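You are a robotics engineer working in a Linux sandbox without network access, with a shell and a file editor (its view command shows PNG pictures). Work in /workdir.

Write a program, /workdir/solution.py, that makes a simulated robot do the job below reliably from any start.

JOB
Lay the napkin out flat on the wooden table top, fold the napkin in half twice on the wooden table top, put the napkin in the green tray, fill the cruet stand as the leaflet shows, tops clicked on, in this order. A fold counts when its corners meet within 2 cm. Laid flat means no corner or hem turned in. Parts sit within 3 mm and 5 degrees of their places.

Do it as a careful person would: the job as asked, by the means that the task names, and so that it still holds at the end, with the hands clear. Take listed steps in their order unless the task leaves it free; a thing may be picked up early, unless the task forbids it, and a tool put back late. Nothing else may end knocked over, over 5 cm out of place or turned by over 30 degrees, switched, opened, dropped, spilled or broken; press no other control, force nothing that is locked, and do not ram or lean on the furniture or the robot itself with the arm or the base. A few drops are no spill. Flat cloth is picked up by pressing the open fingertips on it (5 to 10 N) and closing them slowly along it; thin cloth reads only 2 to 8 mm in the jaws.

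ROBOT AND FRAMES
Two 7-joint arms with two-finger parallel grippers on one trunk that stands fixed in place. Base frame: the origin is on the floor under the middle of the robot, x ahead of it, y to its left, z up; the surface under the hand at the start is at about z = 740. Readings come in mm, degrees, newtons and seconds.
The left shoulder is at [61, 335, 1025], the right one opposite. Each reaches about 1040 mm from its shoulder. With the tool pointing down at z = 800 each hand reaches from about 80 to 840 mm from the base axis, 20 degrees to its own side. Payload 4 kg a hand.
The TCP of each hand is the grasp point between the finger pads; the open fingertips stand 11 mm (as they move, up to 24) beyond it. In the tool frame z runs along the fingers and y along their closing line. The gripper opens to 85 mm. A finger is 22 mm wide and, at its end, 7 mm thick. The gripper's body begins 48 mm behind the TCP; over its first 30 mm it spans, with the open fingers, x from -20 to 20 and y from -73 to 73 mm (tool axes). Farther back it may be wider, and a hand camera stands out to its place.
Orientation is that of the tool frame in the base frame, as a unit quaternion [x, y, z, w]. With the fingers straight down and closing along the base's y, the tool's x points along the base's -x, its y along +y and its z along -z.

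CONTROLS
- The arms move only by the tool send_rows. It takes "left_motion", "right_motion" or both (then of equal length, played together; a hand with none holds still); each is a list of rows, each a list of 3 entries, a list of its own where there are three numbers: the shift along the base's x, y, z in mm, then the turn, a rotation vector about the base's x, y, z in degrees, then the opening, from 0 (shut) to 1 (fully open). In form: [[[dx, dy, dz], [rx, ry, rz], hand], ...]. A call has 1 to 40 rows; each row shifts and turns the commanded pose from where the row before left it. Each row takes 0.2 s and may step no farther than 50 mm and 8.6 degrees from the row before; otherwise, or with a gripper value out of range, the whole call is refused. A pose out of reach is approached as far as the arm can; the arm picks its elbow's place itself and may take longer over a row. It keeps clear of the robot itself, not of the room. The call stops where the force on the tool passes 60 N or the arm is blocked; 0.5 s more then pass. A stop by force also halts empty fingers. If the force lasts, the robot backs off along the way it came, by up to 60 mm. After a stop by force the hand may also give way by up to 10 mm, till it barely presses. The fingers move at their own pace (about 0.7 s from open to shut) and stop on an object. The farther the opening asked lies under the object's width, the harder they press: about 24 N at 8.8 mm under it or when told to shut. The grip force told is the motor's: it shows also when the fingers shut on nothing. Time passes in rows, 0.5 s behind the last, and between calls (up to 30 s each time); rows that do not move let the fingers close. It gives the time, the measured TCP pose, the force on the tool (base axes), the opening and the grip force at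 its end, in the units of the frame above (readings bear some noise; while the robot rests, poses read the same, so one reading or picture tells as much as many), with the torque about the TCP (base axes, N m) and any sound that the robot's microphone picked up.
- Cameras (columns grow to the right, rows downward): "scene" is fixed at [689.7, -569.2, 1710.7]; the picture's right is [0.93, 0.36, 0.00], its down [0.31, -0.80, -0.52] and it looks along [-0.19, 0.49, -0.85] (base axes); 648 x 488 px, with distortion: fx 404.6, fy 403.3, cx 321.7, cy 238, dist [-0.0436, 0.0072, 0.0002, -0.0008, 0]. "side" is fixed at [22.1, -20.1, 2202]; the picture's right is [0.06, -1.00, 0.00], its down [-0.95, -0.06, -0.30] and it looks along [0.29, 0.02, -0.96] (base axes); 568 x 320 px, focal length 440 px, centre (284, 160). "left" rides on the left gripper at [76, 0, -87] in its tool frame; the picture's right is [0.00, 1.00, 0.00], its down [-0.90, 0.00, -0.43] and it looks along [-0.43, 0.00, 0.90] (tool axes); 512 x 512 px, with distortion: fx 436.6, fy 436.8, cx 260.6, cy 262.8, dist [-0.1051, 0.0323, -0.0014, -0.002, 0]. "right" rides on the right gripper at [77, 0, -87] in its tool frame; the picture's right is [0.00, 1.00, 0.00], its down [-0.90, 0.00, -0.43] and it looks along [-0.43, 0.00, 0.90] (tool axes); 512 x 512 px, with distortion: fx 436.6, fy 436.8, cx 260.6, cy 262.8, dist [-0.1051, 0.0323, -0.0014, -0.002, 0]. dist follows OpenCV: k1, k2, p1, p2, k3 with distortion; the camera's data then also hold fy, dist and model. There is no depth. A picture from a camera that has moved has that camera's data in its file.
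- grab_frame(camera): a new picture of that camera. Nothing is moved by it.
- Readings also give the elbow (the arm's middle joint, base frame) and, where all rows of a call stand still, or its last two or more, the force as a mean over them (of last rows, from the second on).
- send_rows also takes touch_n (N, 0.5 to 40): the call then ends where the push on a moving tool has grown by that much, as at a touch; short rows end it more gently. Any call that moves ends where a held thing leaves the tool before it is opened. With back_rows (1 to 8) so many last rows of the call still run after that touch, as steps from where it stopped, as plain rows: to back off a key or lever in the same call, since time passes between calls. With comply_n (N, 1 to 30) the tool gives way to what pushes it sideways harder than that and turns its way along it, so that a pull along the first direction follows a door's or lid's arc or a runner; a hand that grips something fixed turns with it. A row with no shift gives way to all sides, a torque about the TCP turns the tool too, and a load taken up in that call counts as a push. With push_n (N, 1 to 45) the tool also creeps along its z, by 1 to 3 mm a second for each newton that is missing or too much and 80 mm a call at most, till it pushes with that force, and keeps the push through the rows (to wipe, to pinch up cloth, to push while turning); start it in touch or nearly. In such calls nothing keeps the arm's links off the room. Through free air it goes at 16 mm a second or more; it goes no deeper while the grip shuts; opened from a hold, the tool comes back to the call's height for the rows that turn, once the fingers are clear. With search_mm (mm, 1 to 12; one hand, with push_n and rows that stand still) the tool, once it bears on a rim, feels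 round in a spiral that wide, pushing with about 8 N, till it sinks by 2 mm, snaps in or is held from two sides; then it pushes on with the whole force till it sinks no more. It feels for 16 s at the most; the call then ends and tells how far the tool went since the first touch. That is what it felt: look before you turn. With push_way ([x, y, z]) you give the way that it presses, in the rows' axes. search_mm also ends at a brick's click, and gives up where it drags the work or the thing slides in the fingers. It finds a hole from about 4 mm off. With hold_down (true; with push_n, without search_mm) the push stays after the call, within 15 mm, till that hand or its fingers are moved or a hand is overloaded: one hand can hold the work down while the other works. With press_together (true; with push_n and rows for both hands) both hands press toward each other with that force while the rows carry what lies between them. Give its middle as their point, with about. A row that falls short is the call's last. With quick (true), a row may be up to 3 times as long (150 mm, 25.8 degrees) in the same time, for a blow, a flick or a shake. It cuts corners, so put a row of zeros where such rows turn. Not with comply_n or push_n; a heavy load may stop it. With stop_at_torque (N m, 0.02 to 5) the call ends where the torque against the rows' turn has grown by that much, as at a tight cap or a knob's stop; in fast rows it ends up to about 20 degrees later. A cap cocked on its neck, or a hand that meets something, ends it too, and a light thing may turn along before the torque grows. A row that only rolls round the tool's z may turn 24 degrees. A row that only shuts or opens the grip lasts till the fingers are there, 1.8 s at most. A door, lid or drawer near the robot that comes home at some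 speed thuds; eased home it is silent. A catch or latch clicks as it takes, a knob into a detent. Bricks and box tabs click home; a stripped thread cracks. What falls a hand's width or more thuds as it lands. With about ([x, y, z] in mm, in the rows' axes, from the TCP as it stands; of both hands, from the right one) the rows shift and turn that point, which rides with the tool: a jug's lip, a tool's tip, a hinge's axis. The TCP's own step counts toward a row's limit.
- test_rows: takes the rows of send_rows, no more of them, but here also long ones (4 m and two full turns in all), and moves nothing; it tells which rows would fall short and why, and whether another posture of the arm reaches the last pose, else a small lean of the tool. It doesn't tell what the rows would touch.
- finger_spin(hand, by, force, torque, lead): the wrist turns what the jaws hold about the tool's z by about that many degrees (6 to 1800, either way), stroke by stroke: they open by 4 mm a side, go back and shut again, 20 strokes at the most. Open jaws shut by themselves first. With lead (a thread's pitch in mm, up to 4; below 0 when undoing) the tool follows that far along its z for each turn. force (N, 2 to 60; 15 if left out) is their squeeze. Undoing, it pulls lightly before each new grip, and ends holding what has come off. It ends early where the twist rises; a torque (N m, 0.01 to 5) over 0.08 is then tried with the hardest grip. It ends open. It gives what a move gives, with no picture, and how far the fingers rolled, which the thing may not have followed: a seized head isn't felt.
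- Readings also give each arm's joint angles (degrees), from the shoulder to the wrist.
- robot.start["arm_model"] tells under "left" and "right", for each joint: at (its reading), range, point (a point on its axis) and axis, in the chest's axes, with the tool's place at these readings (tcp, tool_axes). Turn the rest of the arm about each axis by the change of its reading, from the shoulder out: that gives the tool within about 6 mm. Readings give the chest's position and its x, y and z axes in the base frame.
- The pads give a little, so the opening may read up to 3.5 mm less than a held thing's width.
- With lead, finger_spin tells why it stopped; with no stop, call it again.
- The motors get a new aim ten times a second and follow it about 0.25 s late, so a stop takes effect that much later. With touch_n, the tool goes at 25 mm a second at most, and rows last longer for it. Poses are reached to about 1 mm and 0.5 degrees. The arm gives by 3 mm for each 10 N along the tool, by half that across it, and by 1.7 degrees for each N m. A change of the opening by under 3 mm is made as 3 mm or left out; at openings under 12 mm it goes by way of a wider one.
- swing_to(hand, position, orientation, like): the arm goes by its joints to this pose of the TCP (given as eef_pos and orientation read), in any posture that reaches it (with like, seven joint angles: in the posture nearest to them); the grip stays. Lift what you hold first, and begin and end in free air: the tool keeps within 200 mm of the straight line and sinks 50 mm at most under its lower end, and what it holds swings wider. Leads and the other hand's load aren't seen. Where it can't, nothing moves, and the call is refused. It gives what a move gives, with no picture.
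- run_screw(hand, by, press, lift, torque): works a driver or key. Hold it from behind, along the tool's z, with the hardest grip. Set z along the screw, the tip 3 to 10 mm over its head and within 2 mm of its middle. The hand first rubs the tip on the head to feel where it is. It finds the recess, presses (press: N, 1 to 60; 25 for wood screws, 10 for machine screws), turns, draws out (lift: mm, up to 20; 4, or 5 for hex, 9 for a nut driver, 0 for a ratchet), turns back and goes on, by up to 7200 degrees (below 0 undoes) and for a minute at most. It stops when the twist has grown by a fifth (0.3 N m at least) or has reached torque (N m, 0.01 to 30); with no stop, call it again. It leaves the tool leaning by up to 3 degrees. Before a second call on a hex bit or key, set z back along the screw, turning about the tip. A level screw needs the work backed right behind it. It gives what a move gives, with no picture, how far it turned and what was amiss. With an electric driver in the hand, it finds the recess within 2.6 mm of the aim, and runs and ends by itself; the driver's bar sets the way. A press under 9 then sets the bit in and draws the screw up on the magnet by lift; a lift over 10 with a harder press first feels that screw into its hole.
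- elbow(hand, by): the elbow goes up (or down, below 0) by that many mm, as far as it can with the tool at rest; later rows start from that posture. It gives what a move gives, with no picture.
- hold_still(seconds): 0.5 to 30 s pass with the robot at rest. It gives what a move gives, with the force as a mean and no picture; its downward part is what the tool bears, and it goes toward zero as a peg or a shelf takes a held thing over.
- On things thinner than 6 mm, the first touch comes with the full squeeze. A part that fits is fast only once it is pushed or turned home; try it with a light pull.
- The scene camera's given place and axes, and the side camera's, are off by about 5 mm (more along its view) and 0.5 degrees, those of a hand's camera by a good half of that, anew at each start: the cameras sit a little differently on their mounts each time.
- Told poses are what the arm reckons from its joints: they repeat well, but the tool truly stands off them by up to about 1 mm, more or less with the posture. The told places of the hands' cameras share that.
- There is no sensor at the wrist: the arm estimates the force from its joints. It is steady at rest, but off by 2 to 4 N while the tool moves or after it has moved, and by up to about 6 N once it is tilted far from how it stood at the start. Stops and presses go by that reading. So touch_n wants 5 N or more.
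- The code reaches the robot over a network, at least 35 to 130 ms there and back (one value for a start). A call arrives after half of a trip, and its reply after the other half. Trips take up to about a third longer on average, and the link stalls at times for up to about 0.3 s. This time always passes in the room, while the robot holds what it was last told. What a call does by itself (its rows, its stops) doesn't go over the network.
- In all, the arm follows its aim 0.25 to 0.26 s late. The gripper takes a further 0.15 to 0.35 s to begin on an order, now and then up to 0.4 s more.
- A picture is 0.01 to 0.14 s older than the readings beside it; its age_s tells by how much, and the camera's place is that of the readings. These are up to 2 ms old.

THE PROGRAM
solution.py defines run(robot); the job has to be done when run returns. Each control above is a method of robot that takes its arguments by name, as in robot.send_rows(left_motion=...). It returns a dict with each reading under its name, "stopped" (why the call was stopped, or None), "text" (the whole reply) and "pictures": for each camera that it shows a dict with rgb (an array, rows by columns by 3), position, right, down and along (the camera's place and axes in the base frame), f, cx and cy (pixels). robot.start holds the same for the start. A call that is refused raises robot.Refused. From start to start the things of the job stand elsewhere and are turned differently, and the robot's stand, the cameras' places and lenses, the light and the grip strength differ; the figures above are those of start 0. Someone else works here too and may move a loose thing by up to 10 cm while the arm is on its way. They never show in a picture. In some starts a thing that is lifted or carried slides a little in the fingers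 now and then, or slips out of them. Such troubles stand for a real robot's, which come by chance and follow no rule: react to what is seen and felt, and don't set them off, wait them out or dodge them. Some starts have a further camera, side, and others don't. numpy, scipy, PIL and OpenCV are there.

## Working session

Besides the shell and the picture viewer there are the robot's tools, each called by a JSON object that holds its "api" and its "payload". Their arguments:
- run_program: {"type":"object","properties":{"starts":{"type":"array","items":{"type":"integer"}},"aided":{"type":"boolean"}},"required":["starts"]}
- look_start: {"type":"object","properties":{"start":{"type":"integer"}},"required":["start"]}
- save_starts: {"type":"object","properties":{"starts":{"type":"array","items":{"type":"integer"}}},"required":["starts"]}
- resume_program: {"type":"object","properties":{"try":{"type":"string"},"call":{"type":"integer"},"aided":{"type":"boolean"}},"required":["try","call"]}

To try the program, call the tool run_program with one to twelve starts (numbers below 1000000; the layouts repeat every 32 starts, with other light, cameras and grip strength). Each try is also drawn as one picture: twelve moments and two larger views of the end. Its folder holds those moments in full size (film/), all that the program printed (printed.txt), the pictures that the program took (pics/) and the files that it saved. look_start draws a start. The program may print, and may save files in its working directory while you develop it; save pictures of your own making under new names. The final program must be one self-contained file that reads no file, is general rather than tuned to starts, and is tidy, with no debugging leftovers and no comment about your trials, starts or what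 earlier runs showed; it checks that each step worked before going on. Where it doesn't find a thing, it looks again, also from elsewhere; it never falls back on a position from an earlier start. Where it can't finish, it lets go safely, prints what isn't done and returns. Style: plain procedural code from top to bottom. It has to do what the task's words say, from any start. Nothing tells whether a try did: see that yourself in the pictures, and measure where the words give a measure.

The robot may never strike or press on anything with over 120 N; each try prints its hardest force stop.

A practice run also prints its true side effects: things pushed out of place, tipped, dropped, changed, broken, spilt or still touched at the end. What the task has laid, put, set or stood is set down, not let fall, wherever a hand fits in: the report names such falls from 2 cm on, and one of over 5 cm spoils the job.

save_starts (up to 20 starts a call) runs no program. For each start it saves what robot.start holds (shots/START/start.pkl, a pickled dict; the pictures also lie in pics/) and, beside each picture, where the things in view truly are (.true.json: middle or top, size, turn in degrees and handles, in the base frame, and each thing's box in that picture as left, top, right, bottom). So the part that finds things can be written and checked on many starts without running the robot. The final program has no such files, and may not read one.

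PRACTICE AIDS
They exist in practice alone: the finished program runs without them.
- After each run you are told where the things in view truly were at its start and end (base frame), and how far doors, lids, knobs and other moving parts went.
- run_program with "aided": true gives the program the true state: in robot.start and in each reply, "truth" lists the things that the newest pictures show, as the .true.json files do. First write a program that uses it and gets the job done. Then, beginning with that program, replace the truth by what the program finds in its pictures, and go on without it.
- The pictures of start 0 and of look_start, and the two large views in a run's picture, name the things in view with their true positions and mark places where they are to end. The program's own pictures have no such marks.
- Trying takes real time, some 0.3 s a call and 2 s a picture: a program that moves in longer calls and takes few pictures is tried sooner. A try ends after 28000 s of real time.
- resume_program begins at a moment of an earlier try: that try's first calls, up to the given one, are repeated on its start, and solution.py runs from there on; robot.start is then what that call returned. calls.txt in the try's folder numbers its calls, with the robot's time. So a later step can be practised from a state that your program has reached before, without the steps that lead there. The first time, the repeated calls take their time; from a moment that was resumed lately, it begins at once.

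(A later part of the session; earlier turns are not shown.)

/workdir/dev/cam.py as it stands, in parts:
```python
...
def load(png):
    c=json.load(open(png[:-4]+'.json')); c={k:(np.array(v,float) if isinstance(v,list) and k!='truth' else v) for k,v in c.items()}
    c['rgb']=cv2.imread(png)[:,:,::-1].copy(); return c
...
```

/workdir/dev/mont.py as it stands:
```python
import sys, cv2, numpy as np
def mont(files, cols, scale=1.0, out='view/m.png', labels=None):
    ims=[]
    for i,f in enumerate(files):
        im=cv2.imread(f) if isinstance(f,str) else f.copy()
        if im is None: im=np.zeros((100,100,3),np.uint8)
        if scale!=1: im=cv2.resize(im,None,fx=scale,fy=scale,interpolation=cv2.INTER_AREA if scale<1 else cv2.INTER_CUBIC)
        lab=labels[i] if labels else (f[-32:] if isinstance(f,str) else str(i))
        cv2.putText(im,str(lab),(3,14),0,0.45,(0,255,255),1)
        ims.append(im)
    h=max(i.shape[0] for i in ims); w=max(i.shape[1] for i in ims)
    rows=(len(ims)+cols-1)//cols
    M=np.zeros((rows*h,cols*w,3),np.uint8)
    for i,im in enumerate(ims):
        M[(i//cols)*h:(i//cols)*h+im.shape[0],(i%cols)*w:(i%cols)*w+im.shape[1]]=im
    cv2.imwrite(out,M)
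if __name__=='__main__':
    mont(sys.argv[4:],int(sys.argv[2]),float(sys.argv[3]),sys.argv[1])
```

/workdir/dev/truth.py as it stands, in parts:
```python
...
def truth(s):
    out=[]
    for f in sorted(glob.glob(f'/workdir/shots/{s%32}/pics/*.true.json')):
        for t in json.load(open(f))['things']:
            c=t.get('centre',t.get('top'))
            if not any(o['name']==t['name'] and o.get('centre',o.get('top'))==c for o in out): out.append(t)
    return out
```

```bash
cd /workdir; sed -n 120,230p dev/p3_find.py; cat runs/015_start2/calls.txt | cut -c1-170 | tail -40; ls runs/015_start2 runs/016_start2 runs/019_start2; sed -n 1,60p runs/016_start2/printed.txt | cut -c1-200
```

```text
        for place, radius in avoid:
            marks -= np.linalg.norm(values[:, :2] - place[:2], axis=1) < radius
        return marks

    around = np.mgrid[-2:3, -2:3].reshape(2, -1).T * radius_of(name) / 4
    places = [place for index, place in enumerate(places) if all(distance(place, other) > 7 for other in places[:index])]
    if not places:
        return []
    guesses = np.array([[(*(place + offset), *pose) for offset in around for pose in poses] for place in places])
    rough = score(guesses.reshape(-1, 4), 2.0).reshape(len(places), -1)
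    spread = [2.5, 2.5, 8, 5 if kind == "pourer" else 1]
    fits = [best_fit(score, guesses[index][np.argsort(-rough[index])[:30]], spread) for index in np.argsort(-rough.max(1))[:4]]
    fits.sort(key=lambda fit: -fit[1])
    feet, axes = resting(kind, np.array([values for values, _ in fits]))
    return [{"foot": foot, "axis": axis, "score": mark} for foot, axis, (_, mark) in zip(feet, axes, fits)]


def outline(half_x, half_y, z, count=10):
    """Points round a level rectangle and the tangents there."""
    along = np.linspace(-0.9, 0.9, count)[:, None]
    sides = [([half_x * sign, 0, z] + along * [0, half_y, 0], [0, 1, 0]) for sign in (1, -1)]
    sides += [([0, half_y * sign, z] + along * [half_x, 0, 0], [1, 0, 0]) for sign in (1, -1)]
    return np.vstack([points for points, _ in sides]), np.repeat([tangent for _, tangent in sides], count, axis=0)


def circles(centres, radius, z, count=16):
    spokes = np.c_[direction(np.arange(count) * 360 / count).T, np.zeros(count)]
    return (np.vstack([at_height(centre, z) + radius * spokes for centre in centres]),
            np.tile(np.cross(UP, spokes), (len(centres), 1)))


def find_flat(pictures, edges, guesses, spread, colour=None, level=lambda xy: TABLE):
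    """The foot and yaw of a level thing with these edges (points, tangents, the way to its coloured side)."""
    def score(values, sigma):
        frames = turn(np.outer(values[:, 2], -UP))
        points = np.c_[values[:, :2], np.zeros(len(values)) + level(values[:, :2])][:, None] + edges[0] @ frames
        matches = []
        for picture in pictures:
            pixels = project(picture, points)
            match = edge_match(picture, points, edges[1] @ frames, sigma)
            clear = sample(picture["clear"], pixels) * (1 - sample(softened(picture, "checks", 3.0), pixels))
            if colour:
                inside, outside = (sample(softened(picture, colour, sigma), project(picture, points + side * edges[2] @ frames))
                                   for side in (sigma + 1, -sigma - 1))
                match += inside - outside
            matches.append((match * clear, clear))
        match, clear = np.sum(matches, axis=0)
        return (match / (clear + 0.2)).mean(1)

    values, mark = best_fit(score, guesses, spread)
    return {"foot": at_height(values, level(values[:2])), "yaw": values[2], "score": mark}


def grid_about(point, reach, step, yaws):
    offsets = np.arange(-(reach // step) * step, reach + 1, step)
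    return np.array([(point[0] + x, point[1] + y, yaw) for x in offsets for y in offsets for yaw in yaws])


def inward(points, tangents):
    across = np.cross(UP, tangents)
    return -across * np.sign((across * points).sum(1, keepdims=True))


def plan_view(pictures, name, middle, reach, z, cell):
    """A cue as seen from straight above, and the places of its cells."""
    offsets = np.arange(-reach, reach + 1, cell)
    places = np.stack(np.meshgrid(middle[0] + offsets, middle[1] + offsets, [z], indexing="ij"), -1)[:, :, 0]
    pixels = [project(picture, places) for picture in pictures]
    clear = [sample(picture["clear"], pixel) for picture, pixel in zip(pictures, pixels)]
    total = sum(sample(softened(picture, name, 1.0), pixel) * seen for picture, pixel, seen in zip(pictures, pixels, clear))
    return total / (sum(clear) + 1e-3), places


def find_patch(pictures, colour, size, z, near, reach, yaws):
    """A level rectangle of one colour on the wood, within reach of a point."""
    layer, places = plan_view(pictures, colour, near, reach + 250, z, 5)
    inner, outer = (ndimage.uniform_filter(layer, (size[:2] + margin) // 5) for margin in (0, 60))
    fit = (2.2 * inner - 1.5 * outer) * (np.abs(places[..., :2] - near).max(-1) <= reach)
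    middle = places.reshape(-1, 3)[np.argmax(fit)]
    edges = outline(size[0] / 2, size[1] / 2, z - TABLE)
    return find_flat(pictures, (*edges, inward(*edges)), grid_about(middle, 25, 5, yaws), [3, 3, 1.5], colour)


def find_leaflet(pictures):
    lean = np.array([np.sin(np.radians(LEAFLET_LEAN)), 0, np.cos(np.radians(LEAFLET_LEAN))])
    marks = [((0, y, 2), (0, 1, 0), (1, 0, 0)) for y in np.linspace(-200, 200, 20)]
    marks += [(lean * up + [0, side * LEAFLET_WIDTH / 2, 0], lean, (0, -side, 0)) for side in (1, -1) for up in range(10, 110, 15)]
    guesses = grid_about(state["board"]["foot"] + [215, 205, 0], 64, 8, range(-16, 17, 4))
    return find_flat(pictures, np.array(marks, float).transpose(1, 0, 2), guesses, [4, 4, 1.5], "grey")


def stand_level(xy):
    """The height of the stand's foot, on the board, propped on its edge or on the table."""
    return TABLE + np.interp(board_distance(xy), [0, 65, 75], [BOARD[2], BOARD[2] / 2, 0])


def find_stand(pictures, guesses):
    wells = circles(np.mgrid[-1:2:2, -1:2:2].reshape(2, -1).T * WELL_SPACING / 2, WELL_RADIUS, STAND[2])
    edges = [np.vstack(pair) for pair in zip(outline(STAND[0] / 2, STAND[1] / 2, STAND[2], 8), wells)]
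    return find_flat(pictures, edges, guesses, [3, 3, 2], level=stand_level)


def search_stand(pictures):
    brown, places = plan_view(pictures, "stand", state["board"]["foot"], 450, TABLE + STAND[2], 6)
    checks = plan_view(pictures, "checks", state["board"]["foot"], 450, TABLE + STAND[2], 6)[0]
    share = ndimage.uniform_filter(brown * (checks < 0.2) * on_table(places), 18)
    peaks = (share == ndimage.maximum_filter(share, 15)) & (share > 0.5 * share.max())
    return max((find_stand(pictures, grid_about(place, 42, 7, range(0, 90, 9))) for place in places[peaks][:4]),
               key=lambda stand: stand["score"])
54 110.5 s send_rows
55 111.7 s send_rows
56 113.0 s send_rows
57 114.5 s send_rows
58 115.7 s send_rows
59 117.8 s send_rows
60 117.9 s grab_frame
61 117.9 s grab_frame
62 119.9 s send_rows
63 123.0 s send_rows
64 123.9 s send_rows
65 125.0 s send_rows
66 126.4 s send_rows
67 127.9 s send_rows
68 128.9 s send_rows
69 131.2 s send_rows
70 132.9 s send_rows
71 134.0 s send_rows
72 135.4 s send_rows
73 136.9 s send_rows
74 137.9 s send_rows
75 139.8 s send_rows
76 142.7 s send_rows
77 142.7 s grab_frame
78 144.5 s send_rows
79 147.6 s send_rows
80 149.9 s send_rows
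81 151.8 s send_rows
82 159.8 s send_rows
83 160.7 s send_rows
84 163.2 s send_rows
85 165.0 s send_rows
86 166.5 s send_rows
87 166.6 s grab_frame
88 171.3 s send_rows
89 171.4 s grab_frame
90 172.9 s send_rows
91 174.8 s send_rows
92 178.3 s send_rows
93 178.4 s grab_frame
runs/015_start2:
calls.txt
film
film.png
log.txt
pics
printed.txt
solution.py
x01_left.json
x01_left.png
x02_left.json
x02_left.png
x03_scene.json
x03_scene.png
x04_scene.json
x04_scene.png
x05_left.json
x05_left.png

runs/016_start2:
calls.txt
film
film.png
log.txt
pics
printed.txt
solution.py
x01_left.json
x01_left.png
x02_scene.json
x02_scene.png
x03_scene.json
x03_scene.png
x04_left.json
x04_left.png
x05_scene.json
x05_scene.png
x06_left.json
x06_left.png

runs/019_start2:
calls.txt
film
film.png
log.txt
pics
printed.txt
solution.py
x01_left.json
x01_left.png
```

```bash
cd /workdir; for r in 015 016 017 018 019; do echo "== $r"; awk '/^def run/,0' runs/${r}_start2/solution.py | cut -c1-220; done; cat runs/015_start2/log.txt | cut -c1-200 | head -50
```

```text
== 015
def run(robot):
    xinit(robot)
    C=xlook('left')[:,:2]
    move('left',[400,150,1000],tool_axes(0))
    smooth(C)
    away(); C=top((400,-60),'flat')[:,:2]
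    move('left',[350,100,1000],tool_axes(0))
    a=(C[3]+C[0])/2; b=(C[1]+C[2])/2; e=unit(b-a); d=np.array([-e[1],e[0]]); yaw=heading(e)
    pinch2({'left':(a+e*16,tool_axes(yaw)),'right':(b-e*16,tool_axes(yaw))},38,5)
    carry(-d*30,20,930); pull(); carry(-d*115,25,925); xlook('scene','hang'); lay(d*230,905,770); xlook('scene','laid')
    set_grip(HANDS,[12,24]); away(); C=top((400,-60),'fold1')[:,:2]
== 016
def run(robot):
    xinit(robot)
    C=xlook('left')[:,:2]
    move('left',[400,100,1000],tool_axes(0))
    a=(C[3]+C[0])/2; b=(C[1]+C[2])/2; e=unit(b-a); d=np.array([-e[1],e[0]]); yaw=heading(d); m=(a+b)/2
    A={'left':tool_axes(yaw,-d*12),'right':tool_axes(yaw-180,d*12)}
    pinch2({'left':(tcp_for(m+d*130,A['left']),A['left']),'right':(tcp_for(m+d*20,A['right']),A['right'])},42,5)
    carry(-e*30,20,930); carry(-e*115,25,925); xlook('scene','hang'); lay(e*230,905,773); xlook('scene','laid')
    set_grip(HANDS,[12,24]); away(); C=top((400,-60),'fold2')[:,:2]
    move('left',[400,100,1000],tool_axes(0))
    c=C.mean(0)
    A={'left':tool_axes(yaw-90,-d*15),'right':tool_axes(yaw-90,d*15)}
    A={'left':tool_axes(yaw,-d*12),'right':tool_axes(yaw-180,d*12)}
    pinch2({'left':(tcp_for(c+d*130+e*30,A['left']),A['left']),'right':(tcp_for(c+d*20+e*30,A['right']),A['right'])},42,5)
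    carry(e*30,20,940); xlook('scene','hang')
    T=np.array([332,219.]); carry(T+[120,0]-(position('left')+position('right'))[:2]/2,30); lay(np.array([-180,0]),895,778)
    set_grip(HANDS,[12,24]); away(); C=top((340,200),'tray')[:,:2]
== 017
def run(robot):
    xinit(robot)
    C=xlook('left')[:,:2]
    move('left',[350,100,1000],tool_axes(0))
    a=C[0]; b=C[1]; e=unit(b-a); d=np.array([-e[1],e[0]]); yaw=heading(d)
    for k,(w,p,n,hd,ins) in enumerate([(42,8,5,7,20),(42,20,5,20,20),(42,4,5,3,20),(60,8,6,7,20),(42,8,1,7,20),(42,8,5,7,8),(42,8,5,7,40),(42,8,12,7,20),(60,20,6,20,12),(30,12,4,12,20)]):
        s=45+(k%4)*7
        trial({'left':(a+e*s+d*ins,tool_axes(yaw)),'right':(a+e*(s+205)+d*ins,tool_axes(yaw))},w,p,n,hd)
    away(); top((400,-60),'end')
== 018
def run(robot):
    xinit(robot)
    t0=time.time()
    r=robot.grab_frame(camera='left'); n=things('napkin',r)[0]; C=np.array(n['own_corners'])[:,:2]
    L=['left']
    if n['lies_open']<0.4:
        c=np.array([455.,-35.]); w=80
        state['grip']['left']=w
        move('left',at_height(c,800),tool_axes(90)); move('left',at_height(c,762),speed=20)
        set_grip(L,[w]*5,push_n=8); rd('left')
        set_grip(L,list(np.linspace(w,0,9)[1:]),push_n=8); rd('left')
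        shift(L,UP*50,15); rd('left'); xlook('scene','up50'); shift(L,UP*50,25); xlook('left','up100')
        move('left',[332,219,850]); move('left',[332,219,780],speed=20); rd('left')
        set_grip(L,[0]*5,push_n=5); set_grip(L,list(np.linspace(0,85,7)[1:]),push_n=6); rd('left')
        shift(L,UP*100); top((340,200),'tray')
    else:
        R=['right']; state['grip']['right']=0; state['grip']['left']=0
        dr=unit(C[1]-C[3]); dl=unit(C[2]-C[0])
        P={'left':(C[2],dl),'right':(C[1],dr)}
        move('left',[450,150,1000],tool_axes(0))
        follow(path_to({h:(at_height(p-d*50,800),tool_axes(heading(d)+(90 if h=='right' else -90))) for h,(p,d) in P.items()}))
        follow(path_to({h:(at_height(p-d*50,771),orientation(h)) for h,(p,d) in P.items()},15))
        follow(path_to({h:(at_height(p-d*10,768),orientation(h)) for h,(p,d) in P.items()},10))
        set_grip(HANDS,[0]*10,push_n=20); rd(*HANDS)
        away(); top((400,-60),'pressed')
    log('real',t0,time.time())
== 019
def run(robot):
    xinit(robot)
    t0=time.time()
    r=robot.grab_frame(camera='left'); n=things('napkin',r)[0]; C=np.array(n['own_corners'])[:,:2]
    L=['left']
    if n['lies_open']<0.4:
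        c=np.array([455.,-35.]); w=80
        state['grip']['left']=w
        move('left',at_height(c,800),tool_axes(90)); move('left',at_height(c,762),speed=20)
        set_grip(L,[w]*5,push_n=8); rd('left')
        set_grip(L,list(np.linspace(w,0,9)[1:]),push_n=8); rd('left')
        shift(L,UP*50,15); rd('left'); xlook('scene','up50'); shift(L,UP*50,25); xlook('left','up100')
        move('left',[332,219,850]); move('left',[332,219,780],speed=20); rd('left')
        set_grip(L,[0]*5,push_n=5); set_grip(L,list(np.linspace(0,85,7)[1:]),push_n=6); rd('left')
        shift(L,UP*100); top((340,200),'tray')
    else:
        R=['right']; state['grip']['right']=0; state['grip']['left']=0
        dr=unit(C[1]-C[3]); dl=unit(C[2]-C[0])
        P={'left':(C[2],dl),'right':(C[1],dr)}
        move('left',[450,150,1000],tool_axes(0))
        follow(path_to({h:(at_height(p-d*50,800),tool_axes(heading(d)+(90 if h=='right' else -90))) for h,(p,d) in P.items()}))
        follow(path_to({h:(at_height(p-d*50,771),orientation(h)) for h,(p,d) in P.items()},15))
        follow(path_to({h:(at_height(p-d*10,768),orientation(h)) for h,(p,d) in P.items()},10))
        set_grip(HANDS,[0]*10,push_n=20); rd(*HANDS)
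        away(); top((400,-60),'pressed')
    log('real',t0,time.time())
x01_left  {'own_corners': [[273.0, -196.0, 743.0], [572.0, -200.0, 759.0], [580.0, 93.0, 757.0], [272.0, 90.0, 741.0]], 'lies_open': 0.92, 'top_z': 759.0}
  l t=126.4 p=[326.8, 78.5, 751.8] F=[0.6, -0.1, 5.5] o=85.8 g=0.7 st=
  r t=126.4 p=[326.6, -184.4, 752.1] F=[-0.4, -0.5, 3.5] o=85.1 g=0.1 st=
  l t=127.9 p=[327.4, 91.2, 751.8] F=[0.2, -2.6, 3.5] o=85.1 g=0.5 st=
  r t=127.9 p=[327.1, -197.8, 752.0] F=[-0.4, 1.6, 5.4] o=85.1 g=0.4 st=
  l t=135.4 p=[523.7, 80.1, 751.8] F=[-1.5, -1.4, 4.0] o=85.1 g=0.6 st=
  r t=135.4 p=[518.7, -187.6, 751.7] F=[-2.8, -0.8, 6.0] o=85.8 g=0.6 st=
  l t=136.9 p=[524.8, 89.9, 751.7] F=[-1.3, -3.3, 2.2] o=85.1 g=0.2 st=
  r t=136.9 p=[517.8, -198.7, 751.9] F=[0.8, 0.7, 2.2] o=85.1 g=0.3 st=
x02_left flat {'own_corners': [[273.0, -212.0, 742.0], [582.0, -210.0, 749.0], [586.0, 99.0, 751.0], [275.0, 103.0, 741.0]], 'lies_open': 0.98, 'top_z': 751.0}
  l t=151.8 p=[290.3, -56.0, 763.6] F=[-0.4, 0.5, 8.6] o=38.1 g=1.1 st=
  r t=151.8 p=[568.6, -53.6, 763.7] F=[-0.8, -0.3, 7.6] o=38.1 g=0.4 st=
  l t=159.8 p=[290.8, -56.0, 765.3] F=[2.3, 0.3, 6.6] o=1.9 g=33.9 st=
  r t=159.8 p=[569.0, -53.5, 765.1] F=[-1.1, -1.1, 7.2] o=1.9 g=33.8 st=
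  l t=160.7 p=[289.9, -55.1, 773.9] F=[2.1, -1.6, -1.1] o=1.9 g=33.2 st=
  r t=160.7 p=[567.8, -53.8, 771.6] F=[-0.2, 0.2, 0.6] o=1.9 g=33.6 st=
  l t=163.2 p=[290.5, -84.7, 929.6] F=[1.4, -0.4, -2.1] o=1.9 g=33.8 st=
  r t=163.2 p=[567.8, -84.5, 930.5] F=[-0.2, -2.4, 0.4] o=1.9 g=34.1 st=
  l t=165.0 p=[286.2, -83.7, 929.7] F=[2.5, -1.3, -2.6] o=1.9 g=34.0 st=stopped in row 6 (right hand): the force on the tool changed
  r t=165.0 p=[573.6, -83.6, 930.1] F=[-3.3, -1.3, 0.9] o=1.9 g=34.5 st=stopped in row 6 (right hand): the force on the tool changed
span 287.4000173973551
  l t=166.5 p=[284.7, -199.9, 924.8] F=[4.1, 0.8, -0.7] o=1.9 g=33.7 st=
  r t=166.5 p=[572.2, -199.7, 925.6] F=[-4.5, -0.3, 1.5] o=1.9 g=33.6 st=
x03_scene hang {'own_corners': [[273.0, -221.0, 760.0], [578.0, -245.0, 774.0], [586.0, -205.0, 766.0], [275.0, -215.0, 759.0]], 'lies_open': 0.11, 'top_z': 917.0}
  l t=171.3 p=[285.9, 29.2, 770.6] F=[4.8, -1.0, 0.1] o=1.9 g=34.3 st=
  r t=171.3 p=[573.2, 32.0, 769.6] F=[-1.9, -0.7, 2.9] o=1.9 g=34.1 st=
x04_scene laid {'own_corners': [[274.0, -113.0, 742.0], [586.0, -103.0, 753.0], [593.0, -101.0, 741.0], [276.0, -112.0, 741.0]], 'lies_open': 0.46, 'top_z': 762.0}
x05_left fold1 {'own_corners': [[273.0, -113.0, 742.0], [584.0, -103.0, 753.0], [591.0, -102.0, 741.0], [275.0, -112.0, 741.0]], 'lies_open': 0.52, 'top_z': 754.0}
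```

```bash
cd /workdir; for r in 008 009 010 ; do echo "== $r"; awk '/^def run/,0' runs/${r}_start2/solution.py | cut -c1-220; done; python3 - <<'E'
import pickle
s=pickle.load(open('shots/2/start.pkl','rb'))
print(s['text'][:1500] if 'text' in s else s.keys())
E
```

```text
== 008
def run(robot):
    xinit(robot); rd(*HANDS)
    P={h:position(h) for h in HANDS}; R={h:orientation(h) for h in HANDS}
    def go(x,z,sp): follow(path_to({h:(np.array([x,P[h][1],z]),R[h]) for h in HANDS},sp)); rd(*HANDS)
    go(270,1080,40); go(270,1035,30); xlook('scene'); go(540,775,25); go(580,770,20); xlook('scene')
    set_grip(HANDS,[15,30,40]); shift(HANDS,UP*120)
    follow(path_to({'left':looking_down(np.array([400,-60,1250.])),'right':(np.array([450,-450,1050.]),tool_axes(0))})); rd(*HANDS)
    xlook('left')
== 009
def run(robot):
    xinit(robot); C=xlook('left')
    move('left',[500,100,1000],tool_axes(0))
    e=unit(C[2][:2]-C[1][:2]); n=np.array([e[1],-e[0]]); yaw=heading(e)-90
    pinch2({'left':(C[2][:2]-e*26+n*12,tool_axes(yaw)),'right':(C[1][:2]+e*24+n*12,tool_axes(yaw))},30)
    shift(HANDS,UP*250,35); rd(*HANDS)
    go(420,1100,35,yc=-64,span=215); stretch(); sp=distance(position('left'),position('right'))-4
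    xlook('scene')
    go(240,1080,40,yc=-64,span=sp); go(250,1035,30,yc=-64,span=sp); go(540,780,25,yc=-64,span=sp); go(580,770,15,yc=-64,span=sp); xlook('scene')
    unpinch(30); shift(HANDS,UP*120); top()
== 010
def run(robot):
    xinit(robot); C=xlook('left')
    move('left',[450,100,1000],tool_axes(0))
    e=unit(C[3][:2]-C[0][:2]); n=np.array([e[1],-e[0]]); yaw=heading(e)-90
    pinch2({'left':(C[3][:2]-e*24+n*12,tool_axes(yaw)),'right':(C[0][:2]+e*24+n*12,tool_axes(yaw))},30,5)
    go(480,1100,35,yc=-60,span=225); stretch(); sp=distance(position('left'),position('right'))-4
    k=dict(yc=-60,span=sp)
    go(610,1085,40,**k); go(600,1050,30,**k); go(320,780,25,**k); go(290,769,15,**k)
    unpinch(30); shift(HANDS,UP*120)
    for h in HANDS: state['grip'][h]=85
    C=top((400,-60))
    move('left',[450,100,1000],tool_axes(0))
    a=(C[3]+C[2])[:2]/2; b=(C[0]+C[1])[:2]/2; e=unit(a-b); yaw=heading(e)
    pinch2({'left':(a-e*14,tool_axes(yaw-180)),'right':(b+e*14,tool_axes(yaw))},30,5)
    def by(dx,z,sp): follow(path_to({h:(np.array([position(h)[0]+dx,position(h)[1],z]),orientation(h)) for h in HANDS},sp)); rd(*HANDS)
    by(0,930,20); xlook('scene'); by(-40,930,20); by(10,905,10); xlook('scene'); by(140,778,15); by(20,772,10); xlook('scene')
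    set_grip(HANDS,[12,24]); shift(HANDS,UP*120)
    for h in HANDS: state['grip'][h]=85
    top((430,-60))
clock: 0.0
left_eef_pos: [376.1, 11.5, 1050.2]
left_orientation: [-0.001, 1.0, 0.0, 0.001]
left_contact_force: [0.0, 0.0, 0.0]
left_wrist_torque: [0.0, 0.0, 0.0]
left_opening: 85.1
left_gripper_force: 0.1
left_joint angles: [43.4, 19.6, -2.5, 81.8, 0.9, 78.6, 134.1]
left_elbow: [165.9, 237.1, 1421.1]
right_eef_pos: [508.8, -550.2, 1002.2]
right_orientation: [-0.001, 1.0, 0.0, 0.0]
right_contact_force: [0.0, 0.0, 0.0]
right_wrist_torque: [0.0, 0.0, 0.0]
right_opening: 85.1
right_gripper_force: 0.0
right_joint angles: [-3.6, 30.8, 38.2, 78.6, -18.9, 77.1, -137.8]
right_elbow: [277.9, -349.9, 1384.0]
chest position: [0.0, -0.2, 1024.9]
chest axes: [[1.0, 0.0, 0.0], [0.0, 1.0, 0.0], [0.0, 0.0, 1.0]]
```

```bash
cd /workdir; awk '/^def smooth/,/^def run/' runs/015_start2/solution.py | cut -c1-220; cat dev/truth.py; python3 - <<'E'
import pickle,sys,numpy as np
sys.path.insert(0,'dev')
from truth import truth
s=pickle.load(open('shots/2/start.pkl','rb'))
print(s['arm_model']['left']['range'])
for n in range(32):
    T={t['name']:t for t in truth(n)}
    g=lambda k:(np.round(T[k]['centre'][:2]).astype(int).tolist(),round(T[k].get('yaw',0)+90)) if k in T else None
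    print(n,g('white serving board'),g('green tray'),g('cruet leaflet'))
E
```

```text
def smooth(C):
    # left hem C3-C2, right hem C0-C1
    for share in (0.18,0.82):
        a=C[3]+(C[2]-C[3])*share; b=C[0]+(C[1]-C[0])*share; e=unit(a-b); yaw=heading(e)
        for h in HANDS: state['grip'][h]=85
        P={'left':(a-e*12,tool_axes(yaw)),'right':(b+e*12,tool_axes(yaw-180))}
        follow(path_to({h:(at_height(p[0]-e*s*20,800),p[1]) for (h,p),s in zip(P.items(),(1,-1))}))
        follow(path_to({h:(at_height(p[0]-e*s*20,772),p[1]) for (h,p),s in zip(P.items(),(1,-1))},25))
        follow(path_to({h:(at_height(p[0],755),p[1]) for h,p in P.items()},10))
        set_grip(HANDS,[85]*4,push_n=5); rd(*HANDS)
        gain=(316-distance(a,b))/2
        send({f'{h}_motion':[[[*(e*s*gain/5),0],[0,0,0],1]]*5 for h,s in(('left',1),('right',-1))},push_n=4); rd(*HANDS)
        shift(HANDS,UP*45)
def lay(step,z0,z1,n=20):
    P={h:position(h) for h in HANDS}
    follow({h:[(at_height(P[h][:2]+step*t,z1+(z0-z1)*(1-t**1.6)),orientation(h)) for t in np.linspace(0,1,n+1)] for h in HANDS}); rd(*HANDS)
def run(robot):
import json,glob,numpy as np
def truth(s):
    out=[]
    for f in sorted(glob.glob(f'/workdir/shots/{s%32}/pics/*.true.json')):
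        for t in json.load(open(f))['things']:
            c=t.get('centre',t.get('top'))
            if not any(o['name']==t['name'] and o.get('centre',o.get('top'))==c for o in out): out.append(t)
    return out
[[-175.0, 175.0], [-126.0, 126.0], [-175.0, 175.0], [2.0, 145.0], [-175.0, 175.0], [-117.0, 117.0], [-175.0, 175.0]]
0 ([475, -275], 0) ([421, 302], -1) ([796, -44], 0)
1 ([425, -325], 0) ([325, 255], 10) ([753, -129], 7)
2 ([425, -425], 0) ([332, 219], 0) ([756, -264], -3)
3 ([425, -375], 0) ([356, 223], -4) ([739, -142], 6)
4 ([425, -275], 0) ([374, 308], -1) ([756, -91], 1)
5 ([475, -325], 0) ([379, 282], -3) ([784, -156], 3)
6 ([475, -375], 0) ([388, 253], 11) ([806, -125], -7)
7 ([575, -475], 0) ([493, 130], -4) None
8 ([525, -325], 0) ([442, 267], -5) ([815, -85], 0)
9 ([425, -325], 0) ([334, 277], 4) ([740, -82], 6)
10 ([425, -375], 0) ([328, 274], 8) ([745, -171], 2)
11 ([476, -272], -2) ([394, 336], 5) ([813, -25], 7)
12 ([525, -275], 0) ([417, 305], -6) ([812, -60], 0)
13 ([425, -325], 0) ([312, 302], 0) ([736, -88], 1)
14 ([475, -375], 0) ([385, 245], -17) None
15 ([525, -375], 0) ([448, 214], -3) ([843, -157], 5)
16 ([525, -325], 0) ([420, 278], -1) ([815, -85], 0)
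17 ([425, -425], 0) ([348, 163], -3) ([754, -182], 6)
18 ([425, -425], 0) ([340, 204], -12) ([727, -244], -1)
19 ([475, -275], 0) ([367, 357], -4) ([785, -27], 0)
20 ([425, -425], 0) ([319, 152], -7) ([751, -187], -6)
21 ([525, -325], 0) ([458, 308], 2) None
22 ([525, -275], 0) ([441, 361], 8) ([862, -36], -13)
23 ([575, -425], 0) ([470, 215], 6) None
24 ([575, -425], 0) ([472, 190], 0) None
25 ([475, -275], 0) ([384, 302], -8) None
26 ([417, -375], 2) ([314, 250], 6) ([748, -174], -9)
27 ([425, -425], 0) ([353, 199], -6) None
28 ([525, -325], 0) ([419, 323], 2) ([825, -107], -4)
29 ([425, -325], 0) ([321, 276], 2) ([747, -80], -7)
30 ([425, -325], 0) ([342, 260], -8) ([737, -75], 5)
31 ([575, -475], 0) ([476, 109], 12) None
```

```bash
cd /workdir; python3 dev/mont.py view/m.png 4 0.8 runs/016_start2/x04_left.png runs/020_start16/x*napkin*.png runs/020_start17/x*napkin*.png runs/020_start20/x*napkin*.png shots/23/pics/000_left.png shots/23/pics/000_side.png shots/23/pics/000_scene.png shots/16/pics/000_scene.png
```

```text
(no output)
```

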